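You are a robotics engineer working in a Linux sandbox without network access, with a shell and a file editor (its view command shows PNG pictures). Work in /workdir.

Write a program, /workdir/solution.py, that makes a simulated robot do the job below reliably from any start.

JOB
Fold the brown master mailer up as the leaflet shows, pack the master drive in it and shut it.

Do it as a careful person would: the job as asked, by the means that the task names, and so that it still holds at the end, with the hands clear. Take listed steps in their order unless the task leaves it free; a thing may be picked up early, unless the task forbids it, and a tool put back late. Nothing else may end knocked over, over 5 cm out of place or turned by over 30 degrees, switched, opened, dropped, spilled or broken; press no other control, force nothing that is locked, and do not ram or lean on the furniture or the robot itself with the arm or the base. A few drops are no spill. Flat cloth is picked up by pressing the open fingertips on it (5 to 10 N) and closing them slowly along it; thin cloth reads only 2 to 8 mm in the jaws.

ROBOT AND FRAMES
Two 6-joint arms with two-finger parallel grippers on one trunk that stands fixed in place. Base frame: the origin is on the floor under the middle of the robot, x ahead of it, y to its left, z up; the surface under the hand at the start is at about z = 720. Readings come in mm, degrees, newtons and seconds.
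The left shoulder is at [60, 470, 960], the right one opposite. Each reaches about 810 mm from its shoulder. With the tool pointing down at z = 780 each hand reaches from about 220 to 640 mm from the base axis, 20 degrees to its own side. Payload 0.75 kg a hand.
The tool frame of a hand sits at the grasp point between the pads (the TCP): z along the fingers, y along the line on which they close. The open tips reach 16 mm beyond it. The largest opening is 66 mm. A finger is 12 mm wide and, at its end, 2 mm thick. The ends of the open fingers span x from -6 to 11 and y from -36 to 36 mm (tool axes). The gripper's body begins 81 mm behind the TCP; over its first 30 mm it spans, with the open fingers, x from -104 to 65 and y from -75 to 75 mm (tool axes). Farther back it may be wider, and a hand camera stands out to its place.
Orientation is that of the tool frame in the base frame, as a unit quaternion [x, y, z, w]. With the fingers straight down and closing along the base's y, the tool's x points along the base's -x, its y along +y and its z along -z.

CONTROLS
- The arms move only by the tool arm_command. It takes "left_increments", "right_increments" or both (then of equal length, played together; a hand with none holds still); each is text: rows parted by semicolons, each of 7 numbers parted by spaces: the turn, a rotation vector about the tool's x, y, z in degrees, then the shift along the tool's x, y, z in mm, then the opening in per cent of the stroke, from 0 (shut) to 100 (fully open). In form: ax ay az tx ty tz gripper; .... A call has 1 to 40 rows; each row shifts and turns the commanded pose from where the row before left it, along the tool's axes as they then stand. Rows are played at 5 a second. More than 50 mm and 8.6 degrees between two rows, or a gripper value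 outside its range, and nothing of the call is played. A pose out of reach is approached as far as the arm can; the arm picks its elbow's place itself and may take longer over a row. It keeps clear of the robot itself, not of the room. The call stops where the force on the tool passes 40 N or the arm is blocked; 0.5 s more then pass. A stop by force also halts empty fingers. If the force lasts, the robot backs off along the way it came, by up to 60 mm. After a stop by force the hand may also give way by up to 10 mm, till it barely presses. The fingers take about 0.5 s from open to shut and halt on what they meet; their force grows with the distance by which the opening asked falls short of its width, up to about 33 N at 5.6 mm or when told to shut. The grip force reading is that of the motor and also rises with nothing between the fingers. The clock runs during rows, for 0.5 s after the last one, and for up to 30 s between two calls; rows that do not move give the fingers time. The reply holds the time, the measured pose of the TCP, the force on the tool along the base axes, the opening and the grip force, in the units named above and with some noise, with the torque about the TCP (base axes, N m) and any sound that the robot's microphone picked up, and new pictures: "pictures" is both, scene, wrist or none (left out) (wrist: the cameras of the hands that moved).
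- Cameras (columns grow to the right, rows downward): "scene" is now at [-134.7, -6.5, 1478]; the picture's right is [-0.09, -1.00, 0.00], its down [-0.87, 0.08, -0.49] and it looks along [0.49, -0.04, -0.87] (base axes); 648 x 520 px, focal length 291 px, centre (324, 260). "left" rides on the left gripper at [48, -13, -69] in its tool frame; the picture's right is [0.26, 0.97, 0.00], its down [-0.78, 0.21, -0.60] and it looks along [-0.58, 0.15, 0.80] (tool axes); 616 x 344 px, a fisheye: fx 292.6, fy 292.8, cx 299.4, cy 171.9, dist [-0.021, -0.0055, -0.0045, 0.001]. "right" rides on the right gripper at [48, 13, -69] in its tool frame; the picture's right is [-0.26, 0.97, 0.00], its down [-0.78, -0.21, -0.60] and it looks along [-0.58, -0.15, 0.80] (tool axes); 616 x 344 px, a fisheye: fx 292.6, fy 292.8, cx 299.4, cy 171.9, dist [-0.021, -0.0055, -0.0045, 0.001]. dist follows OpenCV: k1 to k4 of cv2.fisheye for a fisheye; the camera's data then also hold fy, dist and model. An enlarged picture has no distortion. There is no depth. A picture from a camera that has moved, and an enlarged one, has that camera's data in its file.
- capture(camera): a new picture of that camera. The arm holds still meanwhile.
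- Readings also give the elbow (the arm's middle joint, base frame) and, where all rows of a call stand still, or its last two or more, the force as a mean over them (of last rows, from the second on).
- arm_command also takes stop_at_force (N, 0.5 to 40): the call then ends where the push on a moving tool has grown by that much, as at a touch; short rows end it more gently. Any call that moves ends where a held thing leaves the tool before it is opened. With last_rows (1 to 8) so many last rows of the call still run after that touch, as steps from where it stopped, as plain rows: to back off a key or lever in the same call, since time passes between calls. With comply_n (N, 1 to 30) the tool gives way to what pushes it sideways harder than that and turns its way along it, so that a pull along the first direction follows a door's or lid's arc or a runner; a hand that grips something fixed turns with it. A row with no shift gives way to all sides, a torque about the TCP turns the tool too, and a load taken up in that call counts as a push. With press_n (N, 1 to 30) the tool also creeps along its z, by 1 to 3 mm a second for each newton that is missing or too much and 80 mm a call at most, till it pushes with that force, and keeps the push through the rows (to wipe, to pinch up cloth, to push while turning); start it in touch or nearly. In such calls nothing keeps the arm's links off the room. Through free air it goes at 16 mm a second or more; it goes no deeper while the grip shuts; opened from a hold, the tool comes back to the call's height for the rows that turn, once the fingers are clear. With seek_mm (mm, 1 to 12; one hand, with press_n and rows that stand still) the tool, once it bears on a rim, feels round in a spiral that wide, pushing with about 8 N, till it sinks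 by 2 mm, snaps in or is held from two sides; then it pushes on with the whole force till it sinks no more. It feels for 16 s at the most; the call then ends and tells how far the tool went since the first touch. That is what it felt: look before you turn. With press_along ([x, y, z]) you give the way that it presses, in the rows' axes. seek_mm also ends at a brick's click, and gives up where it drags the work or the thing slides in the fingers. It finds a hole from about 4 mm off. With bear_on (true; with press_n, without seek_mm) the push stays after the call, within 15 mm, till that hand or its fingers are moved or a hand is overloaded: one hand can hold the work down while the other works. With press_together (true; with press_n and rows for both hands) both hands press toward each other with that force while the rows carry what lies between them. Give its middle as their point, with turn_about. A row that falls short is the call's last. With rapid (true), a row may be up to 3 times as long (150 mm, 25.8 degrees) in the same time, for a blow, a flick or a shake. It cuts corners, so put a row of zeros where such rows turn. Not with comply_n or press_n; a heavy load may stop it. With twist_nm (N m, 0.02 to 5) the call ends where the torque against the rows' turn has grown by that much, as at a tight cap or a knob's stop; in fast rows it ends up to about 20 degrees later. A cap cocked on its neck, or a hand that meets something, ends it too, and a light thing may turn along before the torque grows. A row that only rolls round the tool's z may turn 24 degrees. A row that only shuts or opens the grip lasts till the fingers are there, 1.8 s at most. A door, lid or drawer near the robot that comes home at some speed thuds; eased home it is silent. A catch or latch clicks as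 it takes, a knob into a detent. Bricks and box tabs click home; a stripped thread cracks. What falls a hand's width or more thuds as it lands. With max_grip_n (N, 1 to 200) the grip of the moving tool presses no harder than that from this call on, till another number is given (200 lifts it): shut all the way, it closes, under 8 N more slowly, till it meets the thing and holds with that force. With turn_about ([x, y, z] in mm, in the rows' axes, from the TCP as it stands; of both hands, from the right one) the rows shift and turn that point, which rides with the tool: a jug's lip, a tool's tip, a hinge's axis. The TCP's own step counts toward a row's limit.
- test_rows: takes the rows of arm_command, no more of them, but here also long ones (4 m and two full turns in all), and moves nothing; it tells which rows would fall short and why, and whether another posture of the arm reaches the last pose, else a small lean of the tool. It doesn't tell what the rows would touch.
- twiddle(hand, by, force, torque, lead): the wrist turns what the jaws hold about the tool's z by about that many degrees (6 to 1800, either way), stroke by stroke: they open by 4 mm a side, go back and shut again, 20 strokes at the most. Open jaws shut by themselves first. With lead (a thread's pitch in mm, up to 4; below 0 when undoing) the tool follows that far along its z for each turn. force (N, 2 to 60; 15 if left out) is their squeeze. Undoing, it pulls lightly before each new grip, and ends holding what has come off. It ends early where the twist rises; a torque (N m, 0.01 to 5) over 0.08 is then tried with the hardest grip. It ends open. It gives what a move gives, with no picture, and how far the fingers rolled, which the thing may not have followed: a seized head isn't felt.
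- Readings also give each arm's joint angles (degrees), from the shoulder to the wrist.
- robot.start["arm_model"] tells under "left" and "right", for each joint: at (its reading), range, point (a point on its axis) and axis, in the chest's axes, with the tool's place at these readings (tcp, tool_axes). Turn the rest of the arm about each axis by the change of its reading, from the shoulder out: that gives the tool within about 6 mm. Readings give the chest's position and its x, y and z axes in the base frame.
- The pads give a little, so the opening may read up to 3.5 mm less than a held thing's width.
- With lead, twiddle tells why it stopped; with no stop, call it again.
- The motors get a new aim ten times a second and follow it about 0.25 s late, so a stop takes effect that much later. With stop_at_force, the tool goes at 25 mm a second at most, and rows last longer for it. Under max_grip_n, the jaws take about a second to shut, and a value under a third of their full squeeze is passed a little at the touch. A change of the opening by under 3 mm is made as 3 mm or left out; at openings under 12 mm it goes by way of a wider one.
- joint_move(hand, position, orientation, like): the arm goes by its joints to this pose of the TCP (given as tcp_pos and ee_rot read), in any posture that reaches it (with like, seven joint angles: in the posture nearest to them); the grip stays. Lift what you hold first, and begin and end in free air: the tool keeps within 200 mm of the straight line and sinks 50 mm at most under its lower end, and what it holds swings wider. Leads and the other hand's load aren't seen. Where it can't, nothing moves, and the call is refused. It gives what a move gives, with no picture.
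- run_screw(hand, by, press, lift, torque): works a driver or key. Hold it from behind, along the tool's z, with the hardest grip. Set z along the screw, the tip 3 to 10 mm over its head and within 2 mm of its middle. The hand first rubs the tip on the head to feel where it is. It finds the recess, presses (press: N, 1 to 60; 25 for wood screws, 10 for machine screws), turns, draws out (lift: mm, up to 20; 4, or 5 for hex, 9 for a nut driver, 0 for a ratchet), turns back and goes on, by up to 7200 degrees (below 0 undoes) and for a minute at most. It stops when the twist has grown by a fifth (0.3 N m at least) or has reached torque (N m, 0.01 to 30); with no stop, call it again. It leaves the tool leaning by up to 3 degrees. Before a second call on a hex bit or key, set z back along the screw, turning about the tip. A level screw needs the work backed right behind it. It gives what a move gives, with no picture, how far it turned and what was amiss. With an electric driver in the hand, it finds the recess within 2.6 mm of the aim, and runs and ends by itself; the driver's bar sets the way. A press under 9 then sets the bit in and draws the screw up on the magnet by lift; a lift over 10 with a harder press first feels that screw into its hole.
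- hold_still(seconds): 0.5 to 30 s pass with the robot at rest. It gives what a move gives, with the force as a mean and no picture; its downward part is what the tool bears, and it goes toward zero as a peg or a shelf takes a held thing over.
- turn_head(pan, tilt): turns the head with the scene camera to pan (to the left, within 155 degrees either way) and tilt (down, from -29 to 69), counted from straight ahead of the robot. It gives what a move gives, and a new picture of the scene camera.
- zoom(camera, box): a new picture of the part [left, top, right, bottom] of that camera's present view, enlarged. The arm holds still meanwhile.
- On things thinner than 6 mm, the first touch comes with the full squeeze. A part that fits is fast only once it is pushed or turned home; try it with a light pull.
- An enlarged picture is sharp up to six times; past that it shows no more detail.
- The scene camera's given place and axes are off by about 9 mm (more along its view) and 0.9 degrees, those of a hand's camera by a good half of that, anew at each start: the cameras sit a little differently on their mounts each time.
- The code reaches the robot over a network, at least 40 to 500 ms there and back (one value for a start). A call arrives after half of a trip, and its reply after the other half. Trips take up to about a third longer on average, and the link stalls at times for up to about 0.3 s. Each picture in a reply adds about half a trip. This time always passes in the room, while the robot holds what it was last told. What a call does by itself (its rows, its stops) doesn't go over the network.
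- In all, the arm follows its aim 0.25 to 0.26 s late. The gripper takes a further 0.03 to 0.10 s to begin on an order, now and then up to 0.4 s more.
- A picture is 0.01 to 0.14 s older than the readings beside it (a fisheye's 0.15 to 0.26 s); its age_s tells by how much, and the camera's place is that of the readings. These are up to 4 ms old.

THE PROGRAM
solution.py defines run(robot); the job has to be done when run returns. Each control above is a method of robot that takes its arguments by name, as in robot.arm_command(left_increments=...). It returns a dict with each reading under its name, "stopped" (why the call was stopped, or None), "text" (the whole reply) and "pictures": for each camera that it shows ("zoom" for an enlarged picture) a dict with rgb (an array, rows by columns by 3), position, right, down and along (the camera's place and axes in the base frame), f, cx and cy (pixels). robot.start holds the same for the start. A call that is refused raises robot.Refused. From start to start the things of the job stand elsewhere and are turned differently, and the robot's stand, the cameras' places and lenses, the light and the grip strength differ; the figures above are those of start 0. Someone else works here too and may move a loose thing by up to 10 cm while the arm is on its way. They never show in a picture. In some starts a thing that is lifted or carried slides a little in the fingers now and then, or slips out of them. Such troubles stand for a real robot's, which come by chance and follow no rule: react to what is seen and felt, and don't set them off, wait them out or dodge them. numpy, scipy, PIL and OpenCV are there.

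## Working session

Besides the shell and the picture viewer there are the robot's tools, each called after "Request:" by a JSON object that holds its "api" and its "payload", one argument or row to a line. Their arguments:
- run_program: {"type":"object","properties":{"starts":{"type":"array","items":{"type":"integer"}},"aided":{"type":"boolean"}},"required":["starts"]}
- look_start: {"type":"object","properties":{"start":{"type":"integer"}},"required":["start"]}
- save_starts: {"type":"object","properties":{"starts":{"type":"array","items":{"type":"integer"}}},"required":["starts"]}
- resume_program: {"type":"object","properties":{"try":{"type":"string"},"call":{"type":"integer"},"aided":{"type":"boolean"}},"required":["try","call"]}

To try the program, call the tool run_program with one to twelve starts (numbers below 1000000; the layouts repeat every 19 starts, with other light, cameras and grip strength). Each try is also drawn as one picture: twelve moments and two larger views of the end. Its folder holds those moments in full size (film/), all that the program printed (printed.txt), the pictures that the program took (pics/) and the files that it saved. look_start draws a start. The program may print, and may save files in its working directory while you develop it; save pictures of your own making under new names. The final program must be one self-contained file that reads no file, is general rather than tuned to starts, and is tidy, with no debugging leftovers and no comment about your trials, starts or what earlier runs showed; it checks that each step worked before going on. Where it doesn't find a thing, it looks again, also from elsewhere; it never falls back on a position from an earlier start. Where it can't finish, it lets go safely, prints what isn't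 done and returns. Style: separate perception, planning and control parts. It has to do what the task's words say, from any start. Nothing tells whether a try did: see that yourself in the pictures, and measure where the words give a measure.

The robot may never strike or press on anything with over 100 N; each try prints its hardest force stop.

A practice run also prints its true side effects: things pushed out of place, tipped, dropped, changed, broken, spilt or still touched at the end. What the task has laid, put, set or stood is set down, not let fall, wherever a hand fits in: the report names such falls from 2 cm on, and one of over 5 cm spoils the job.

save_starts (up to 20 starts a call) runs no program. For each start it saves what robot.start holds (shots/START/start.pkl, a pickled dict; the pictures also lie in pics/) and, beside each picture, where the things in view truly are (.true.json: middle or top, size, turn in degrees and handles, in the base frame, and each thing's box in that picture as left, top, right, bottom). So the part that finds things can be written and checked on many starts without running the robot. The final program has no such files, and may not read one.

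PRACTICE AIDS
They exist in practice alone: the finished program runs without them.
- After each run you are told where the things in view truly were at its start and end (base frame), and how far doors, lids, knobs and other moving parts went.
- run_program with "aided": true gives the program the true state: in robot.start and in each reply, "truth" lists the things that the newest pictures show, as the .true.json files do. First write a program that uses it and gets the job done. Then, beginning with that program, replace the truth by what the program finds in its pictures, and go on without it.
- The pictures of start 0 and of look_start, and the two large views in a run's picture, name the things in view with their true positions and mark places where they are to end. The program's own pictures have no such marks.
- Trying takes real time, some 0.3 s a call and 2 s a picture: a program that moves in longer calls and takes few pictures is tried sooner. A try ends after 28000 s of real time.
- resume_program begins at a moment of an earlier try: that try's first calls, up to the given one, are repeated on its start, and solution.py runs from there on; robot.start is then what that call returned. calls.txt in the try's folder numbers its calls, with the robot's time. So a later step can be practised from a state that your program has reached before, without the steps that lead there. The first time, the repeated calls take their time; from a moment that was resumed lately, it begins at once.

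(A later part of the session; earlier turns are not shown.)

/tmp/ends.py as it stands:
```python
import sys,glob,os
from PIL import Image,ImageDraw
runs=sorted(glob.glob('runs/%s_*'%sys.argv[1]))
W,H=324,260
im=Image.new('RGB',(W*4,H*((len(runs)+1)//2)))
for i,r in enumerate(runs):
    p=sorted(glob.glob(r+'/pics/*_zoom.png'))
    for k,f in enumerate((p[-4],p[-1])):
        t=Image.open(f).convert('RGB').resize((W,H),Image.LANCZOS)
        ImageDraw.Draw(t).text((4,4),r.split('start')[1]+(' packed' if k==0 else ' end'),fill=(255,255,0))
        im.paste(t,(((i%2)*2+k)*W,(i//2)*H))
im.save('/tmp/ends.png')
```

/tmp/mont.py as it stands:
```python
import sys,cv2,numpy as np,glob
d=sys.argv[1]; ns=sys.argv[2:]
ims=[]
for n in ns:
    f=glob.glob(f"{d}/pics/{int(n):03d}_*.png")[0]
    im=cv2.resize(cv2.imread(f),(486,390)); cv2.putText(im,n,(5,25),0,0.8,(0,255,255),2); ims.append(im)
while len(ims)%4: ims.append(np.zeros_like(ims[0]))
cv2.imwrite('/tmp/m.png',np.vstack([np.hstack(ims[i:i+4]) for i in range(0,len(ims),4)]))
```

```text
truly, at the end (base frame, mm): brown master mailer middle [342.0, 47.0, 721.0], turned -90.0 degrees; master drive middle [344.0, 43.0, 733.0], turned -89.0 degrees; brown master mailer inside top [346.0, 47.0, 723.0], turned -90.0 degrees; microphone sleeve middle [400.0, -295.0, 768.0], turned -90.0 degrees; microphone grille middle [220.0, -295.0, 753.0], turned -90.0 degrees; microphone capsule middle [310.0, -295.0, 745.0], turned -90.0 degrees; brown master mailer left wall top middle [341.0, 132.0, 775.0], turned to 81.8 degrees (shut 90.0, open 0.0); valve microphone chassis middle [330.0, -435.0, 796.0], turned -90.0 degrees; brown master mailer left outer wall middle [341.0, 135.0, 748.0], turned to 89.5 degrees (shut 90.0, open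 0.0); brown master mailer left front ear middle [309.0, 132.0, 747.0], turned to 89.5 degrees (shut 90.0, open 0.0); brown master mailer left inner wall middle [341.0, 128.0, 749.0], turned to 97.3 degrees (shut 90.0, open 0.0); brown master mailer right wall top middle [342.0, -38.0, 775.0], turned to 81.5 degrees (shut 90.0, open 0.0); brown master mailer left lid wing middle [341.0, 121.0, 753.0], turned to 99.8 degrees (shut 90.0, open 0.0); brown master mailer left back ear middle [373.0, 132.0, 746.0], turned to 89.5 degrees (shut 90.0, open 0.0); brown master mailer right outer wall middle [342.0, -42.0, 748.0], turned to 89.5 degrees (shut 90.0, open 0.0); brown master mailer right front ear middle [310.0, -38.0, 747.0], turned to 89.5 degrees (shut 90.0, open 0.0)
truly, parts that move: brown master mailer left wall top turns from 90 (shut) to 0 (open) degrees: 0 at the start, 0 to 99.5 on the way, 81.8 at the end; brown master mailer left outer wall turns from 90 (shut) to 0 (open) degrees: -0 at the start, -0 to 90.6 on the way, 89.5 at the end; brown master mailer left inner wall turns from 90 (shut) to 0 (open) degrees: 0 at the start, -0.1 to 98.4 on the way, 97.3 at the end; brown master mailer right lid wing turns from 90 (shut) to 0 (open) degrees: 0 at the start, -0.7 to 172 on the way, 102.3 at the end; brown master mailer right back ear turns from 90 (shut) to 0 (open) degrees: 0 at the start, -20.3 to 155.5 on the way, 89.5 at the end; brown master mailer left back ear turns from 90 (shut) to 0 (open) degrees: 0 at the start, -43.2 to 157.8 on the way, 89.5 at the end; brown master mailer left front ear turns from 90 (shut) to 0 (open) degrees: -0 at the start, -23 to 160.2 on the way, 89.5 at the end; brown master mailer right wall top turns from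 90 (shut) to 0 (open) degrees: 0 at the start, -6.3 to 93.9 on the way, 81.5 at the end
The mailer is folded, packed and shut.

start 6003: the program ran to its end; ended at 619 s after 251 calls; force stops 0; side effects: none; picture: runs/092_start6003/film.png
truly, at the start (base frame, mm): brown master mailer middle [339.0, 217.0, 721.0], turned -109.0 degrees; master drive middle [331.0, -109.0, 730.0], turned -55.0 degrees; brown master mailer inside top [343.0, 215.0, 723.0], turned -109.0 degrees; brown master mailer right inner wall middle [284.0, 52.0, 721.0], turned to 0.0 degrees (shut 90.0, open 0.0); brown master mailer right wall top middle [293.0, 79.0, 721.0], turned to 0.0 degrees (shut 90.0, open 0.0); brown master mailer left inner wall middle [395.0, 382.0, 721.0], turned to 0.0 degrees (shut 90.0, open 0.0); brown master mailer left wall top middle [385.0, 354.0, 721.0], turned to 0.0 degrees (shut 90.0, open 0.0); brown master mailer right outer wall middle [303.0, 108.0, 721.0], turned to -0.0 degrees (shut 90.0, open 0.0); brown master mailer left outer wall middle [376.0, 326.0, 721.0], turned to -0.0 degrees (shut 90.0, open 0.0); brown master mailer right back ear middle [382.0, 87.0, 721.0], turned to 0.0 degrees (shut 90.0, open 0.0); brown master mailer left front ear middle [297.0, 347.0, 721.0], turned to -0.0 degrees (shut 90.0, open 0.0); brown master mailer right front ear middle [227.0, 139.0, 721.0], turned to -0.0 degrees (shut 90.0, open 0.0); microphone grille middle [270.0, -245.0, 753.0], turned -90.0 degrees; brown master mailer left back ear middle [452.0, 295.0, 721.0], turned to 0.0 degrees (shut 90.0, open 0.0); brown master mailer right lid wing middle [466.0, 73.0, 721.0], turned to 0.0 degrees (shut 90.0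, open 0.0); microphone capsule middle [360.0, -245.0, 745.0], turned -90.0 degrees
truly, at the end (base frame, mm): brown master mailer middle [354.0, 50.0, 721.0], turned -87.0 degrees; brown master mailer inside top [358.0, 51.0, 723.0], turned -87.0 degrees; microphone grille middle [270.0, -245.0, 753.0], turned -90.0 degrees; microphone capsule middle [360.0, -245.0, 745.0], turned -90.0 degrees; microphone sleeve middle [450.0, -245.0, 768.0], turned -90.0 degrees; valve microphone chassis middle [380.0, -385.0, 796.0], turned -90.0 degrees; brown master mailer left wall top middle [350.0, 135.0, 775.0], turned to 80.6 degrees (shut 90.0, open 0.0); brown master mailer left outer wall middle [349.0, 139.0, 748.0], turned to 89.5 degrees (shut 90.0, open 0.0); brown master mailer left front ear middle [318.0, 134.0, 747.0], turned to 89.5 degrees (shut 90.0, open 0.0); brown master mailer left inner wall middle [350.0, 132.0, 750.0], turned to 98.5 degrees (shut 90.0, open 0.0); brown master mailer right wall top middle [358.0, -35.0, 775.0], turned to 81.6 degrees (shut 90.0, open 0.0); brown master mailer left lid wing middle [350.0, 124.0, 753.0], turned to 98.8 degrees (shut 90.0, open 0.0); brown master mailer left back ear middle [381.0, 137.0, 746.0], turned to 89.5 degrees (shut 90.0, open 0.0); brown master mailer right front ear middle [326.0, -36.0, 747.0], turned to 89.5 degrees (shut 90.0, open 0.0); brown master mailer right outer wall middle [358.0, -38.0, 748.0], turned to 89.5 degrees (shut 90.0, open 0.0); brown master mailer right inner wall middle [358.0, -31.0, 749.0], turned to 97.6 degrees (shut 90.0, open 0.0)
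truly, parts that move: brown master mailer right inner wall turns from 90 (shut) to 0 (open) degrees: 0 at the start, -4.3 to 110.7 on the way, 97.6 at the end; brown master mailer right wall top turns from 90 (shut) to 0 (open) degrees: 0 at the start, -5.9 to 96.2 on the way, 81.6 at the end; brown master mailer left inner wall turns from 90 (shut) to 0 (open) degrees: 0 at the start, 0 to 106 on the way, 98.5 at the end; brown master mailer left wall top turns from 90 (shut) to 0 (open) degrees: 0 at the start, 0 to 99.5 on the way, 80.6 at the end; brown master mailer right outer wall turns from 90 (shut) to 0 (open) degrees: -0 at the start, -0.1 to 90.5 on the way, 89.5 at the end; brown master mailer left outer wall turns from 90 (shut) to 0 (open) degrees: -0 at the start, -0.1 to 90.5 on the way, 89.5 at the end; brown master mailer right back ear turns from 90 (shut) to 0 (open) degrees: 0 at the start, -16.9 to 157.5 on the way, 89.5 at the end; brown master mailer left front ear turns from 90 (shut) to 0 (open) degrees: -0 at the start, -24 to 162.4 on the way, 89.5 at the end
The mailer is folded, packed and shut.

start 6004: the program ran to its end; ended at 639 s after 254 calls; force stops 0; side effects: none; picture: runs/092_start6004/film.png
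truly, at the start (base frame, mm): brown master mailer middle [308.0, 22.0, 721.0], turned -62.0 degrees; master drive middle [388.0, -261.0, 730.0], turned -3.0 degrees; brown master mailer inside top [311.0, 24.0, 723.0], turned -62.0 degrees; microphone sleeve middle [450.0, -395.0, 768.0], turned -90.0 degrees; brown master mailer lid middle [453.0, 100.0, 721.0], turned to -0.0 degrees (shut 90.0, open 0.0); brown master mailer back wall middle [381.0, 61.0, 721.0], turned to -0.0 degrees (shut 90.0, open 0.0); brown master mailer left lid wing middle [408.0, 185.0, 721.0], turned to 0.0 degrees (shut 90.0, open 0.0); brown master mailer left back ear middle [328.0, 157.0, 721.0], turned to 0.0 degrees (shut 90.0, open 0.0); brown master mailer tuck flap middle [521.0, 136.0, 721.0], turned to -0.0 degrees (shut 90.0, open 0.0); brown master mailer right lid wing middle [499.0, 15.0, 721.0], turned to 0.0 degrees (shut 90.0, open 0.0); brown master mailer left outer wall middle [254.0, 123.0, 721.0], turned to -0.0 degrees (shut 90.0, open 0.0); brown master mailer right back ear middle [432.0, -36.0, 721.0], turned to 0.0 degrees (shut 90.0, open 0.0); brown master mailer left wall top middle [239.0, 149.0, 721.0], turned to 0.0 degrees (shut 90.0, open 0.0); microphone capsule middle [360.0, -395.0, 745.0], turned -90.0 degrees; brown master mailer left inner wall middle [226.0, 175.0, 721.0], turned to 0.0 degrees (shut 90.0, open 0.0); brown master mailer right outer wall middle [362.0, -79.0, 721.0], turned to -0.0 degrees (shut 90.0, open 0.0)
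truly, at the end (base frame, mm): brown master mailer middle [361.0, 50.0, 721.0], turned -87.0 degrees; master drive middle [362.0, 48.0, 733.0], turned -87.0 degrees; brown master mailer inside top [365.0, 50.0, 723.0], turned -87.0 degrees; microphone grille middle [270.0, -395.0, 753.0], turned -90.0 degrees; microphone capsule middle [360.0, -395.0, 745.0], turned -90.0 degrees; brown master mailer left wall top middle [356.0, 135.0, 775.0], turned to 78.6 degrees (shut 90.0, open 0.0); microphone sleeve middle [450.0, -395.0, 768.0], turned -90.0 degrees; brown master mailer left outer wall middle [356.0, 138.0, 748.0], turned to 89.6 degrees (shut 90.0, open 0.0); brown master mailer left front ear middle [324.0, 133.0, 747.0], turned to 89.5 degrees (shut 90.0, open 0.0); brown master mailer left inner wall middle [356.0, 131.0, 750.0], turned to 100.4 degrees (shut 90.0, open 0.0); brown master mailer left lid wing middle [357.0, 124.0, 753.0], turned to 98.5 degrees (shut 90.0, open 0.0); brown master mailer left back ear middle [387.0, 137.0, 746.0], turned to 89.5 degrees (shut 90.0, open 0.0); brown master mailer right wall top middle [365.0, -35.0, 775.0], turned to 82.8 degrees (shut 90.0, open 0.0); brown master mailer right front ear middle [333.0, -37.0, 747.0], turned to 89.5 degrees (shut 90.0, open 0.0); brown master mailer right outer wall middle [365.0, -38.0, 748.0], turned to 89.5 degrees (shut 90.0, open 0.0); brown master mailer right inner wall middle [365.0, -31.0, 749.0], turned to 96.4 degrees (shut 90.0, open 0.0)
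truly, parts that move: brown master mailer lid turns from 90 (shut) to 0 (open) degrees: -0 at the start, -75 to 91.5 on the way, 91.5 at the end; brown master mailer back wall turns from 90 (shut) to 0 (open) degrees: -0 at the start, -0.1 to 92.4 on the way, 90.9 at the end; brown master mailer left lid wing turns from 90 (shut) to 0 (open) degrees: 0 at the start, -33.4 to 172 on the way, 98.5 at the end; brown master mailer left back ear turns from 90 (shut) to 0 (open) degrees: 0 at the start, -28.8 to 158.5 on the way, 89.5 at the end; brown master mailer tuck flap turns from 90 (shut) to 0 (open) degrees: -0 at the start, -0 to 120 on the way, 88 at the end; brown master mailer right lid wing turns from 90 (shut) to 0 (open) degrees: 0 at the start, -0.8 to 172 on the way, 98.5 at the end; brown master mailer left outer wall turns from 90 (shut) to 0 (open) degrees: -0 at the start, -0.1 to 90.6 on the way, 89.6 at the end; brown master mailer right back ear turns from 90 (shut) to 0 (open) degrees: 0 at the start, -13.5 to 160.9 on the way, 89.5 at the end
The mailer is folded, packed and shut.

start 6005: the program ran to its end; ended at 708 s after 270 calls; force stops 0; side effects: none; picture: runs/092_start6005/film.png
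truly, at the start (base frame, mm): brown master mailer middle [373.0, 126.0, 721.0], turned -123.0 degrees; master drive middle [246.0, -168.0, 730.0], turned 122.0 degrees; brown master mailer inside top [376.0, 124.0, 723.0], turned -123.0 degrees; brown master mailer left front ear middle [364.0, 263.0, 721.0], turned to -0.0 degrees (shut 90.0, open 0.0); brown master mailer left outer wall middle [435.0, 223.0, 721.0], turned to -0.0 degrees (shut 90.0, open 0.0); brown master mailer left wall top middle [451.0, 248.0, 721.0], turned to 0.0 degrees (shut 90.0, open 0.0); brown master mailer left inner wall middle [467.0, 273.0, 721.0], turned to 0.0 degrees (shut 90.0, open 0.0); brown master mailer front wall middle [303.0, 171.0, 721.0], turned to 0.0 degrees (shut 90.0, open 0.0); brown master mailer left back ear middle [501.0, 174.0, 721.0], turned to 0.0 degrees (shut 90.0, open 0.0); brown master mailer back wall middle [443.0, 81.0, 721.0], turned to -0.0 degrees (shut 90.0, open 0.0); brown master mailer right front ear middle [245.0, 78.0, 721.0], turned to -0.0 degrees (shut 90.0, open 0.0); brown master mailer left lid wing middle [564.0, 118.0, 721.0], turned to 0.0 degrees (shut 90.0, open 0.0); brown master mailer right outer wall middle [311.0, 30.0, 721.0], turned to -0.0 degrees (shut 90.0, open 0.0); brown master mailer right inner wall middle [279.0, -20.0, 721.0], turned to 0.0 degrees (shut 90.0, open 0.0); brown master mailer lid middle [511.0, 37.0, 721.0], turned to -0.0 degrees (shut 90.0, open 0.0); brown master mailer right wall top middle [295.0, 5.0, 721.0], turned to 0.0 degrees (shut 90.0, open 0.0)
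truly, at the end (base frame, mm): brown master mailer middle [354.0, 48.0, 721.0], turned -87.0 degrees; brown master mailer inside top [358.0, 48.0, 723.0], turned -87.0 degrees; microphone grille middle [270.0, -345.0, 753.0], turned -90.0 degrees; microphone capsule middle [360.0, -345.0, 745.0], turned -90.0 degrees; microphone sleeve middle [450.0, -345.0, 768.0], turned -90.0 degrees; brown master mailer left wall top middle [350.0, 133.0, 775.0], turned to 79.8 degrees (shut 90.0, open 0.0); brown master mailer left outer wall middle [350.0, 136.0, 748.0], turned to 89.6 degrees (shut 90.0, open 0.0); brown master mailer left front ear middle [318.0, 131.0, 747.0], turned to 89.5 degrees (shut 90.0, open 0.0); brown master mailer left inner wall middle [350.0, 129.0, 750.0], turned to 99.3 degrees (shut 90.0, open 0.0); brown master mailer left lid wing middle [351.0, 120.0, 753.0], turned to 102.2 degrees (shut 90.0, open 0.0); brown master mailer left back ear middle [381.0, 134.0, 746.0], turned to 89.5 degrees (shut 90.0, open 0.0); brown master mailer right wall top middle [358.0, -38.0, 775.0], turned to 81.4 degrees (shut 90.0, open 0.0); brown master mailer right front ear middle [326.0, -39.0, 747.0], turned to 89.5 degrees (shut 90.0, open 0.0); brown master mailer right outer wall middle [358.0, -41.0, 748.0], turned to 89.5 degrees (shut 90.0, open 0.0); brown master mailer right inner wall middle [358.0, -34.0, 749.0], turned to 97.8 degrees (shut 90.0, open 0.0); valve microphone chassis middle [380.0, -485.0, 796.0], turned -90.0 degrees
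truly, parts that move: brown master mailer left front ear turns from 90 (shut) to 0 (open) degrees: -0 at the start, -24.3 to 156.5 on the way, 89.5 at the end; brown master mailer left outer wall turns from 90 (shut) to 0 (open) degrees: -0 at the start, -0 to 90.6 on the way, 89.6 at the end; brown master mailer left wall top turns from 90 (shut) to 0 (open) degrees: 0 at the start, 0 to 99.5 on the way, 79.8 at the end; brown master mailer left inner wall turns from 90 (shut) to 0 (open) degrees: 0 at the start, 0 to 100.4 on the way, 99.3 at the end; brown master mailer front wall turns from 90 (shut) to 0 (open) degrees: 0 at the start, -0.1 to 146.9 on the way, 89.2 at the end; brown master mailer left back ear turns from 90 (shut) to 0 (open) degrees: 0 at the start, -38.9 to 162.6 on the way, 89.5 at the end; brown master mailer back wall turns from 90 (shut) to 0 (open) degrees: -0 at the start, -0.1 to 92.4 on the way, 91.2 at the end; brown master mailer right front ear turns from 90 (shut) to 0 (open) degrees: -0 at the start, -24.3 to 172 on the way, 89.5 at the end
laying the blank out: a move was stopped (stopped in row 5 (right hand): the held thing left the tool; the commanded pose is now the measured one)
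The mailer is folded, packed and shut.

start 6006: the program ran to its end; ended at 722 s after 257 calls; force stops 0; side effects: none; picture: runs/092_start6006/film.png
truly, at the start (base frame, mm): brown master mailer middle [319.0, 124.0, 721.0], turned -61.0 degrees; master drive middle [305.0, -241.0, 730.0], turned 24.0 degrees; brown master mailer inside top [322.0, 126.0, 723.0], turned -61.0 degrees; brown master mailer left back ear middle [338.0, 260.0, 721.0], turned to 0.0 degrees (shut 90.0, open 0.0); brown master mailer left lid wing middle [418.0, 288.0, 721.0], turned to 0.0 degrees (shut 90.0, open 0.0); brown master mailer back wall middle [392.0, 164.0, 721.0], turned to -0.0 degrees (shut 90.0, open 0.0); brown master mailer left outer wall middle [264.0, 225.0, 721.0], turned to -0.0 degrees (shut 90.0, open 0.0); brown master mailer left wall top middle [249.0, 251.0, 721.0], turned to 0.0 degrees (shut 90.0, open 0.0); brown master mailer lid middle [463.0, 203.0, 721.0], turned to -0.0 degrees (shut 90.0, open 0.0); brown master mailer left inner wall middle [235.0, 277.0, 721.0], turned to 0.0 degrees (shut 90.0, open 0.0); brown master mailer left front ear middle [195.0, 181.0, 721.0], turned to -0.0 degrees (shut 90.0, open 0.0); brown master mailer tuck flap middle [531.0, 240.0, 721.0], turned to -0.0 degrees (shut 90.0, open 0.0); brown master mailer right front ear middle [300.0, -11.0, 721.0], turned to -0.0 degrees (shut 90.0, open 0.0); brown master mailer right inner wall middle [402.0, -29.0, 721.0], turned to 0.0 degrees (shut 90.0, open 0.0); brown master mailer front wall middle [246.0, 84.0, 721.0], turned to 0.0 degrees (shut 90.0, open 0.0); brown master mailer right wall top middle [388.0, -3.0, 721.0],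 turned to 0.0 degrees (shut 90.0, open 0.0)
truly, at the end (base frame, mm): brown master mailer middle [359.0, 35.0, 721.0], turned -87.0 degrees; master drive middle [362.0, 38.0, 733.0], turned 93.0 degrees; brown master mailer inside top [363.0, 36.0, 723.0], turned -87.0 degrees; microphone sleeve middle [400.0, -395.0, 768.0], turned -90.0 degrees; microphone grille middle [220.0, -395.0, 753.0], turned -90.0 degrees; microphone capsule middle [310.0, -395.0, 745.0], turned -90.0 degrees; brown master mailer left wall top middle [354.0, 120.0, 775.0], turned to 79.9 degrees (shut 90.0, open 0.0); brown master mailer left outer wall middle [354.0, 124.0, 748.0], turned to 89.6 degrees (shut 90.0, open 0.0); brown master mailer right wall top middle [364.0, -50.0, 775.0], turned to 81.2 degrees (shut 90.0, open 0.0); brown master mailer left front ear middle [322.0, 118.0, 747.0], turned to 89.5 degrees (shut 90.0, open 0.0); brown master mailer left inner wall middle [354.0, 117.0, 750.0], turned to 99.2 degrees (shut 90.0, open 0.0); brown master mailer left lid wing middle [355.0, 109.0, 753.0], turned to 99.6 degrees (shut 90.0, open 0.0); brown master mailer left back ear middle [385.0, 122.0, 746.0], turned to 89.5 degrees (shut 90.0, open 0.0); brown master mailer right front ear middle [332.0, -52.0, 747.0], turned to 89.5 degrees (shut 90.0, open 0.0); brown master mailer right outer wall middle [364.0, -53.0, 748.0], turned to 89.5 degrees (shut 90.0, open 0.0); brown master mailer right inner wall middle [364.0, -46.0, 750.0], turned to 97.9 degrees (shut 90.0, open 0.0)
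truly, parts that move: brown master mailer left back ear turns from 90 (shut) to 0 (open) degrees: 0 at the start, -35.5 to 158.9 on the way, 89.5 at the end; brown master mailer left lid wing turns from 90 (shut) to 0 (open) degrees: 0 at the start, -35.8 to 172 on the way, 99.6 at the end; brown master mailer back wall turns from 90 (shut) to 0 (open) degrees: -0 at the start, -0.1 to 92.4 on the way, 91 at the end; brown master mailer left outer wall turns from 90 (shut) to 0 (open) degrees: -0 at the start, -0.1 to 90.5 on the way, 89.6 at the end; brown master mailer left wall top turns from 90 (shut) to 0 (open) degrees: 0 at the start, 0 to 98.4 on the way, 79.9 at the end; brown master mailer lid turns from 90 (shut) to 0 (open) degrees: -0 at the start, -74.7 to 91.4 on the way, 91.4 at the end; brown master mailer left inner wall turns from 90 (shut) to 0 (open) degrees: 0 at the start, 0 to 110.7 on the way, 99.2 at the end; brown master mailer left front ear turns from 90 (shut) to 0 (open) degrees: -0 at the start, -21.7 to 155.9 on the way, 89.5 at the end
The mailer is folded, packed and shut.

start 6007: the program ran to its end; ended at 685 s after 257 calls; force stops 0; side effects: none; picture: runs/092_start6007/film.png
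truly, at the start (base frame, mm): brown master mailer middle [303.0, 136.0, 721.0], turned -63.0 degrees; master drive middle [293.0, -151.0, 730.0], turned -99.0 degrees; brown master mailer inside top [306.0, 137.0, 723.0], turned -63.0 degrees; brown master mailer right inner wall middle [381.0, -20.0, 721.0], turned to 0.0 degrees (shut 90.0, open 0.0); brown master mailer right wall top middle [367.0, 6.0, 721.0], turned to 0.0 degrees (shut 90.0, open 0.0); brown master mailer right front ear middle [279.0, 1.0, 721.0], turned to -0.0 degrees (shut 90.0, open 0.0); brown master mailer right outer wall middle [354.0, 33.0, 721.0], turned to -0.0 degrees (shut 90.0, open 0.0); brown master mailer back wall middle [377.0, 173.0, 721.0], turned to -0.0 degrees (shut 90.0, open 0.0); brown master mailer left back ear middle [327.0, 270.0, 721.0], turned to 0.0 degrees (shut 90.0, open 0.0); brown master mailer right back ear middle [425.0, 74.0, 721.0], turned to 0.0 degrees (shut 90.0, open 0.0); brown master mailer left lid wing middle [408.0, 296.0, 721.0], turned to 0.0 degrees (shut 90.0, open 0.0); brown master mailer lid middle [450.0, 209.0, 721.0], turned to -0.0 degrees (shut 90.0, open 0.0); brown master mailer left outer wall middle [251.0, 238.0, 721.0], turned to -0.0 degrees (shut 90.0, open 0.0); brown master mailer left wall top middle [238.0, 265.0, 721.0], turned to 0.0 degrees (shut 90.0, open 0.0); brown master mailer left inner wall middle [225.0, 291.0, 721.0], turned to 0.0 degrees (shut 90.0, open 0.0); brown master mailer front wall middle [229.0, 99.0, 721.0], turned to 0.0 degrees (shut 90.0, open 0.0)
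truly, at the end (base frame, mm): brown master mailer middle [351.0, 46.0, 721.0], turned -85.0 degrees; master drive middle [352.0, 45.0, 733.0], turned -85.0 degrees; brown master mailer inside top [355.0, 47.0, 723.0], turned -85.0 degrees; microphone grille middle [270.0, -345.0, 753.0], turned -90.0 degrees; microphone capsule middle [360.0, -345.0, 745.0], turned -90.0 degrees; microphone sleeve middle [450.0, -345.0, 768.0], turned -90.0 degrees; brown master mailer left wall top middle [343.0, 131.0, 775.0], turned to 79.5 degrees (shut 90.0, open 0.0); brown master mailer left outer wall middle [343.0, 134.0, 748.0], turned to 89.6 degrees (shut 90.0, open 0.0); brown master mailer left front ear middle [311.0, 128.0, 747.0], turned to 89.5 degrees (shut 90.0, open 0.0); brown master mailer left inner wall middle [343.0, 127.0, 750.0], turned to 99.6 degrees (shut 90.0, open 0.0); brown master mailer right wall top middle [359.0, -39.0, 775.0], turned to 80.6 degrees (shut 90.0, open 0.0); brown master mailer left lid wing middle [344.0, 120.0, 753.0], turned to 99.3 degrees (shut 90.0, open 0.0); brown master mailer left back ear middle [374.0, 134.0, 746.0], turned to 89.5 degrees (shut 90.0, open 0.0); brown master mailer right front ear middle [327.0, -42.0, 747.0], turned to 89.5 degrees (shut 90.0, open 0.0); brown master mailer right outer wall middle [359.0, -42.0, 748.0], turned to 89.5 degrees (shut 90.0, open 0.0); valve microphone chassis middle [380.0, -485.0, 796.0], turned -90.0 degrees
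truly, parts that move: brown master mailer right inner wall turns from 90 (shut) to 0 (open) degrees: 0 at the start, -5.6 to 100.4 on the way, 98.6 at the end; brown master mailer right wall top turns from 90 (shut) to 0 (open) degrees: 0 at the start, -7.8 to 98.3 on the way, 80.6 at the end; brown master mailer right front ear turns from 90 (shut) to 0 (open) degrees: -0 at the start, -26.3 to 172 on the way, 89.5 at the end; brown master mailer right outer wall turns from 90 (shut) to 0 (open) degrees: -0 at the start, -0 to 90.5 on the way, 89.5 at the end; brown master mailer back wall turns from 90 (shut) to 0 (open) degrees: -0 at the start, -0.1 to 92.4 on the way, 91.3 at the end; brown master mailer left back ear turns from 90 (shut) to 0 (open) degrees: 0 at the start, -33.3 to 157.9 on the way, 89.5 at the end; brown master mailer right back ear turns from 90 (shut) to 0 (open) degrees: 0 at the start, -15.9 to 165.2 on the way, 89.5 at the end; brown master mailer left lid wing turns from 90 (shut) to 0 (open) degrees: 0 at the start, -32.2 to 172 on the way, 99.3 at the end
The mailer is folded, packed and shut.

start 6008: the program ran to its end; ended at 613 s after 263 calls; force stops 0; side effects: none; picture: runs/092_start6008/film.png
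truly, at the start (base frame, mm): brown master mailer middle [293.0, 35.0, 721.0], turned -111.0 degrees; master drive middle [366.0, -249.0, 730.0], turned 8.0 degrees; brown master mailer inside top [297.0, 34.0, 723.0], turned -111.0 degrees; brown master mailer right lid wing middle [414.0, -113.0, 721.0], turned to 0.0 degrees (shut 90.0, open 0.0); brown master mailer right back ear middle [331.0, -96.0, 721.0], turned to 0.0 degrees (shut 90.0, open 0.0); brown master mailer back wall middle [371.0, 6.0, 721.0], turned to -0.0 degrees (shut 90.0, open 0.0); brown master mailer left back ear middle [408.0, 109.0, 721.0], turned to 0.0 degrees (shut 90.0, open 0.0); brown master mailer left outer wall middle [333.0, 143.0, 721.0], turned to -0.0 degrees (shut 90.0, open 0.0); brown master mailer right inner wall middle [232.0, -128.0, 721.0], turned to 0.0 degrees (shut 90.0, open 0.0); brown master mailer right wall top middle [242.0, -101.0, 721.0], turned to 0.0 degrees (shut 90.0, open 0.0); brown master mailer left wall top middle [344.0, 171.0, 721.0], turned to 0.0 degrees (shut 90.0, open 0.0); brown master mailer right outer wall middle [253.0, -73.0, 721.0], turned to -0.0 degrees (shut 90.0, open 0.0); brown master mailer lid middle [447.0, -23.0, 721.0], turned to -0.0 degrees (shut 90.0, open 0.0); brown master mailer front wall middle [215.0, 64.0, 721.0], turned to 0.0 degrees (shut 90.0, open 0.0); brown master mailer left inner wall middle [354.0, 198.0, 721.0], turned to 0.0 degrees (shut 90.0, open 0.0); brown master mailer left front ear middle [255.0, 166.0, 721.0], turned to -0.0 degrees (shut 90.0, open 0.0)
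truly, at the end (base frame, mm): brown master mailer middle [349.0, 50.0, 721.0], turned -88.0 degrees; master drive middle [347.0, 47.0, 733.0], turned 91.0 degrees; brown master mailer inside top [353.0, 50.0, 723.0], turned -88.0 degrees; brown master mailer left wall top middle [346.0, 135.0, 775.0], turned to 80.1 degrees (shut 90.0, open 0.0); microphone sleeve middle [400.0, -445.0, 768.0], turned -90.0 degrees; microphone grille middle [220.0, -445.0, 753.0], turned -90.0 degrees; microphone capsule middle [310.0, -445.0, 745.0], turned -90.0 degrees; brown master mailer left outer wall middle [346.0, 138.0, 748.0], turned to 89.6 degrees (shut 90.0, open 0.0); brown master mailer left front ear middle [314.0, 134.0, 747.0], turned to 89.5 degrees (shut 90.0, open 0.0); brown master mailer left inner wall middle [346.0, 131.0, 750.0], turned to 99.0 degrees (shut 90.0, open 0.0); brown master mailer left lid wing middle [347.0, 122.0, 753.0], turned to 102.2 degrees (shut 90.0, open 0.0); brown master mailer right wall top middle [351.0, -36.0, 775.0], turned to 80.5 degrees (shut 90.0, open 0.0); brown master mailer left back ear middle [377.0, 136.0, 746.0], turned to 89.5 degrees (shut 90.0, open 0.0); brown master mailer right front ear middle [319.0, -36.0, 747.0], turned to 89.5 degrees (shut 90.0, open 0.0); brown master mailer right outer wall middle [351.0, -39.0, 748.0], turned to 89.5 degrees (shut 90.0, open 0.0); brown master mailer right inner wall middle [351.0, -32.0, 750.0], turned to 98.6 degrees (shut 90.0, open 0.0)
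truly, parts that move: brown master mailer right lid wing turns from 90 (shut) to 0 (open) degrees: 0 at the start, 0 to 172 on the way, 98.7 at the end; brown master mailer right back ear turns from 90 (shut) to 0 (open) degrees: 0 at the start, -15.2 to 158.8 on the way, 89.5 at the end; brown master mailer back wall turns from 90 (shut) to 0 (open) degrees: -0 at the start, -0.1 to 92.4 on the way, 91.1 at the end; brown master mailer left back ear turns from 90 (shut) to 0 (open) degrees: 0 at the start, -33 to 162.4 on the way, 89.5 at the end; brown master mailer left outer wall turns from 90 (shut) to 0 (open) degrees: -0 at the start, -0 to 90.5 on the way, 89.6 at the end; brown master mailer right inner wall turns from 90 (shut) to 0 (open) degrees: 0 at the start, -1.3 to 100.1 on the way, 98.6 at the end; brown master mailer right wall top turns from 90 (shut) to 0 (open) degrees: 0 at the start, -1.9 to 95.9 on the way, 80.5 at the end; brown master mailer left wall top turns from 90 (shut) to 0 (open) degrees: 0 at the start, 0 to 99.6 on the way, 80.1 at the end
packing the drive: the fingers missed the drive
The mailer is folded, packed and shut.

start 6009: the program ran to its end; ended at 599 s after 240 calls; force stops 0; side effects: none; picture: runs/092_start6009/film.png
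truly, at the start (base frame, mm): brown master mailer middle [351.0, -4.0, 721.0], turned -66.0 degrees; master drive middle [391.0, -248.0, 730.0], turned 13.0 degrees; brown master mailer inside top [355.0, -2.0, 723.0], turned -66.0 degrees; microphone sleeve middle [450.0, -445.0, 768.0], turned -90.0 degrees; brown master mailer left outer wall middle [305.0, 102.0, 721.0], turned to -0.0 degrees (shut 90.0, open 0.0); brown master mailer left front ear middle [232.0, 64.0, 721.0], turned to -0.0 degrees (shut 90.0, open 0.0); brown master mailer left wall top middle [293.0, 129.0, 721.0], turned to 0.0 degrees (shut 90.0, open 0.0); brown master mailer left inner wall middle [281.0, 156.0, 721.0], turned to 0.0 degrees (shut 90.0, open 0.0); microphone grille middle [270.0, -445.0, 753.0], turned -90.0 degrees; brown master mailer right inner wall middle [421.0, -163.0, 721.0], turned to 0.0 degrees (shut 90.0, open 0.0); microphone capsule middle [360.0, -445.0, 745.0], turned -90.0 degrees; brown master mailer left back ear middle [382.0, 130.0, 721.0], turned to 0.0 degrees (shut 90.0, open 0.0); brown master mailer front wall middle [276.0, -37.0, 721.0], turned to 0.0 degrees (shut 90.0, open 0.0); brown master mailer right wall top middle [410.0, -136.0, 721.0], turned to 0.0 degrees (shut 90.0, open 0.0); brown master mailer right front ear middle [321.0, -137.0, 721.0], turned to -0.0 degrees (shut 90.0, open 0.0); brown master mailer right outer wall middle [398.0, -109.0, 721.0], turned to -0.0 degrees (shut 90.0, open 0.0)
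truly, at the end (base frame, mm): brown master mailer middle [358.0, 49.0, 721.0], turned -86.0 degrees; master drive middle [362.0, 50.0, 733.0], turned 94.0 degrees; brown master mailer inside top [362.0, 50.0, 723.0], turned -86.0 degrees; brown master mailer left wall top middle [352.0, 134.0, 775.0], turned to 80.4 degrees (shut 90.0, open 0.0); microphone grille middle [270.0, -445.0, 753.0], turned -90.0 degrees; brown master mailer left outer wall middle [352.0, 138.0, 748.0], turned to 89.5 degrees (shut 90.0, open 0.0); brown master mailer left front ear middle [320.0, 132.0, 747.0], turned to 89.5 degrees (shut 90.0, open 0.0); brown master mailer left inner wall middle [352.0, 130.0, 750.0], turned to 98.7 degrees (shut 90.0, open 0.0); brown master mailer left lid wing middle [353.0, 123.0, 753.0], turned to 98.8 degrees (shut 90.0, open 0.0); microphone capsule middle [360.0, -445.0, 745.0], turned -90.0 degrees; brown master mailer left back ear middle [383.0, 136.0, 746.0], turned to 89.5 degrees (shut 90.0, open 0.0); microphone sleeve middle [450.0, -445.0, 768.0], turned -90.0 degrees; brown master mailer right wall top middle [364.0, -36.0, 775.0], turned to 80.1 degrees (shut 90.0, open 0.0); brown master mailer right front ear middle [332.0, -38.0, 747.0], turned to 89.5 degrees (shut 90.0, open 0.0); brown master mailer right outer wall middle [365.0, -39.0, 748.0], turned to 89.6 degrees (shut 90.0, open 0.0); brown master mailer right inner wall middle [364.0, -32.0, 750.0], turned to 99.0 degrees (shut 90.0, open 0.0)
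truly, parts that move: brown master mailer left outer wall turns from 90 (shut) to 0 (open) degrees: -0 at the start, -0.1 to 90.5 on the way, 89.5 at the end; brown master mailer left front ear turns from 90 (shut) to 0 (open) degrees: -0 at the start, -27.8 to 154.2 on the way, 89.5 at the end; brown master mailer left wall top turns from 90 (shut) to 0 (open) degrees: 0 at the start, 0 to 99.4 on the way, 80.4 at the end; brown master mailer left inner wall turns from 90 (shut) to 0 (open) degrees: 0 at the start, 0 to 100.4 on the way, 98.7 at the end; brown master mailer right inner wall turns from 90 (shut) to 0 (open) degrees: 0 at the start, -5.1 to 110.9 on the way, 99 at the end; brown master mailer left back ear turns from 90 (shut) to 0 (open) degrees: 0 at the start, -27.8 to 161.2 on the way, 89.5 at the end; brown master mailer front wall turns from 90 (shut) to 0 (open) degrees: 0 at the start, -0.1 to 148.5 on the way, 89 at the end; brown master mailer right wall top turns from 90 (shut) to 0 (open) degrees: 0 at the start, -7.2 to 95.6 on the way, 80.1 at the end
The mailer is folded, packed and shut.
```

```bash
cd /workdir && python3 /tmp/ends.py 092; head -5 runs/092_start6001/calls.txt | cut -c1-300; grep -n "stopped\|force" runs/092_start6001/calls.txt | cut -c1-200 | head; sed -n 30,75p runs/092_start6001/calls.txt | cut -c1-140; ls runs/092_start6001/pics | grep png | head -50 | tr '\n' ' '
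```

```text
1 0.9 s joint_move
2 2.0 s joint_move
3 5.4 s arm_command
4 6.9 s turn_head
5 7.3 s zoom
30 52.1 s zoom
31 52.6 s zoom
32 53.2 s zoom
33 57.4 s arm_command
34 58.8 s arm_command
35 59.1 s zoom
36 61.2 s arm_command
37 63.1 s arm_command
38 66.3 s arm_command
39 68.6 s arm_command
40 71.8 s arm_command
41 76.3 s arm_command
42 76.7 s zoom
43 77.2 s zoom
44 77.8 s zoom
45 81.2 s arm_command
46 81.5 s zoom
47 83.4 s arm_command
48 85.7 s arm_command
49 88.9 s arm_command
50 90.0 s joint_move
51 91.5 s arm_command
52 93.3 s arm_command
53 95.1 s arm_command
54 96.7 s arm_command
55 97.8 s joint_move
56 99.2 s arm_command
57 101.0 s arm_command
58 103.0 s arm_command
59 105.5 s arm_command
60 105.8 s zoom
61 106.5 s zoom
62 107.1 s zoom
63 107.8 s zoom
64 108.3 s zoom
65 112.3 s arm_command
66 112.6 s zoom
67 114.3 s arm_command
68 116.6 s arm_command
69 119.7 s arm_command
70 122.1 s arm_command
71 123.6 s arm_command
72 123.9 s zoom
73 128.9 s arm_command
74 129.2 s zoom
75 131.0 s arm_command
000_left.png 000_right.png 000_scene.png 005_scene.png 006_zoom.png 007_zoom.png 010_zoom.png 012_zoom.png 015_zoom.png 018_zoom.png 020_zoom.png 023_zoom.png 025_zoom.png 027_zoom.png 030_zoom.png 031_zoom.png 032_zoom.png 034_zoom.png 035_zoom.png 036_zoom.png 037_zoom.png 038_zoom.png 039_zoom.png 043_zoom.png 053_zoom.png 054_zoom.png 055_zoom.png 057_zoom.png 075_zoom.png 076_zoom.png 078_zoom.png 079_zoom.png 080_zoom.png 083_zoom.png 090_zoom.png 093_zoom.png 097_zoom.png 100_zoom.png 104_zoom.png 111_zoom.png 117_zoom.png 124_zoom.png 126_zoom.png 135_zoom.png 146_zoom.png 148_zoom.png 152_zoom.png 160_zoom.png 163_zoom.png 165_zoom.png 
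```

View /tmp/ends.png

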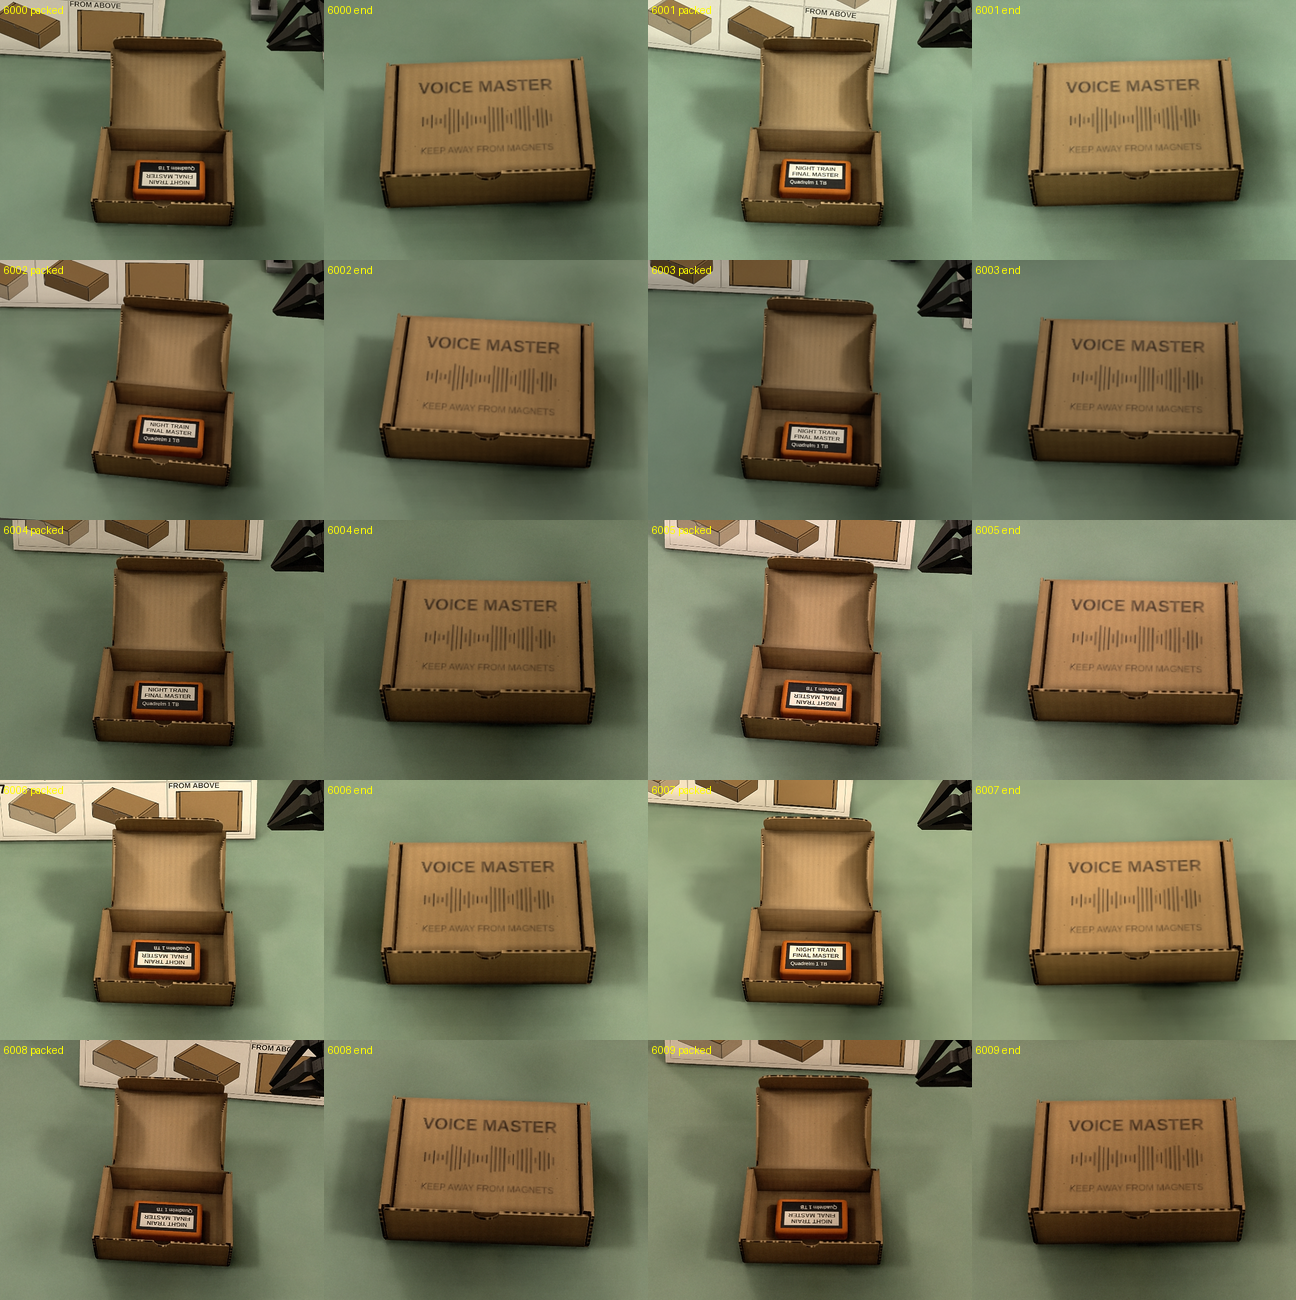

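```bash
cd /workdir && python3 /tmp/mont.py runs/092_start6001 55 57 75 76 && cp /tmp/m.png /tmp/m1.png; tail -55 runs/092_start6008/calls.txt | tr '\n' ';'; echo; ls runs/092_start6008/pics | grep png | tail -26 | tr '\n' ' '; ls runs/092_start6001/film
```

```text
209 505.1 s zoom;210 505.4 s zoom;211 505.6 s zoom;212 511.1 s arm_command;213 512.3 s arm_command;214 512.4 s zoom;215 514.2 s arm_command;216 516.3 s arm_command;217 517.6 s arm_command;218 519.2 s arm_command;219 520.0 s arm_command;220 521.1 s arm_command;221 522.3 s arm_command;222 523.9 s arm_command;223 525.4 s arm_command;224 529.6 s arm_command;225 529.7 s zoom;226 530.8 s arm_command;227 530.9 s zoom;228 531.2 s zoom;229 531.5 s zoom;230 531.8 s zoom;231 532.1 s zoom;232 532.3 s zoom;233 532.5 s zoom;234 537.8 s arm_command;235 539.0 s arm_command;236 539.1 s zoom;237 540.9 s arm_command;238 542.7 s arm_command;239 545.1 s arm_command;240 545.3 s zoom;241 549.4 s arm_command;242 551.4 s arm_command;243 554.5 s arm_command;244 560.1 s arm_command;245 560.3 s zoom;246 560.6 s zoom;247 566.2 s arm_command;248 566.3 s zoom;249 568.6 s arm_command;250 576.1 s arm_command;251 580.5 s arm_command;252 580.7 s zoom;253 583.6 s arm_command;254 586.1 s arm_command;255 590.3 s arm_command;256 594.4 s arm_command;257 599.0 s hold_still;258 600.2 s arm_command;259 604.3 s arm_command;260 608.6 s arm_command;261 612.2 s hold_still;262 612.4 s zoom;263 612.8 s zoom;
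235_zoom.png 243_zoom.png 246_zoom.png 247_zoom.png 248_zoom.png 249_zoom.png 250_zoom.png 251_zoom.png 252_zoom.png 256_zoom.png 267_zoom.png 269_zoom.png 270_zoom.png 271_zoom.png 272_zoom.png 273_zoom.png 274_zoom.png 275_zoom.png 279_zoom.png 283_zoom.png 288_zoom.png 289_zoom.png 291_zoom.png 296_zoom.png 307_zoom.png 308_zoom.png 00_0s.png
01_22s.png
02_63s.png
03_89s.png
04_112s.png
05_172s.png
06_222s.png
07_314s.png
08_393s.png
09_486s.png
10_677s.png
11_717s.png
```

View /tmp/m1.png

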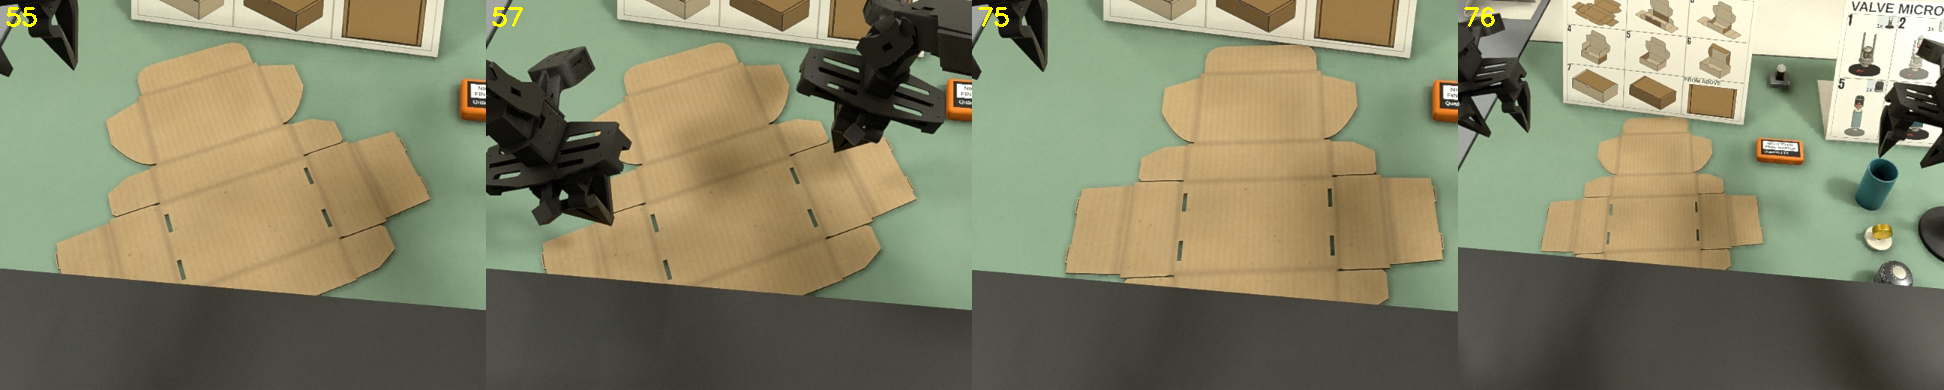

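```bash
cd /workdir && python3 /tmp/mont.py runs/092_start6008 252 256 275 279; for n in 252 256 275 279; do cat runs/092_start6008/pics/${n}_zoom.json | tr -d '\n ' | cut -c1-260; echo; done
```

```text
{"position":[-118.9,6.2,1496.7],"right":[0.0695,-0.9976,0.0],"down":[-0.7307,-0.0509,-0.6808],"along":[0.6792,0.0473,-0.7325],"f":1933.2,"cx":-210.4,"cy":52.0,"age_s":0.032}

{"position":[480.3,-276.9,846.8],"right":[-0.9589,0.2537,0.1276],"down":[0.2586,0.5943,0.7615],"along":[0.1173,0.7632,-0.6354],"f":307.0,"cx":306.4,"cy":406.7,"age_s":0.246}

{"position":[-118.9,6.2,1496.7],"right":[0.0695,-0.9976,0.0],"down":[-0.7307,-0.0509,-0.6808],"along":[0.6792,0.0473,-0.7325],"f":1812.4,"cx":-280.0,"cy":-81.2,"age_s":0.024}

{"position":[387.7,-320.5,848.3],"right":[-0.9444,0.3062,0.1195],"down":[0.2864,0.5881,0.7564],"along":[0.1613,0.7486,-0.6431],"f":307.0,"cx":306.4,"cy":406.7,"age_s":0.224}
```

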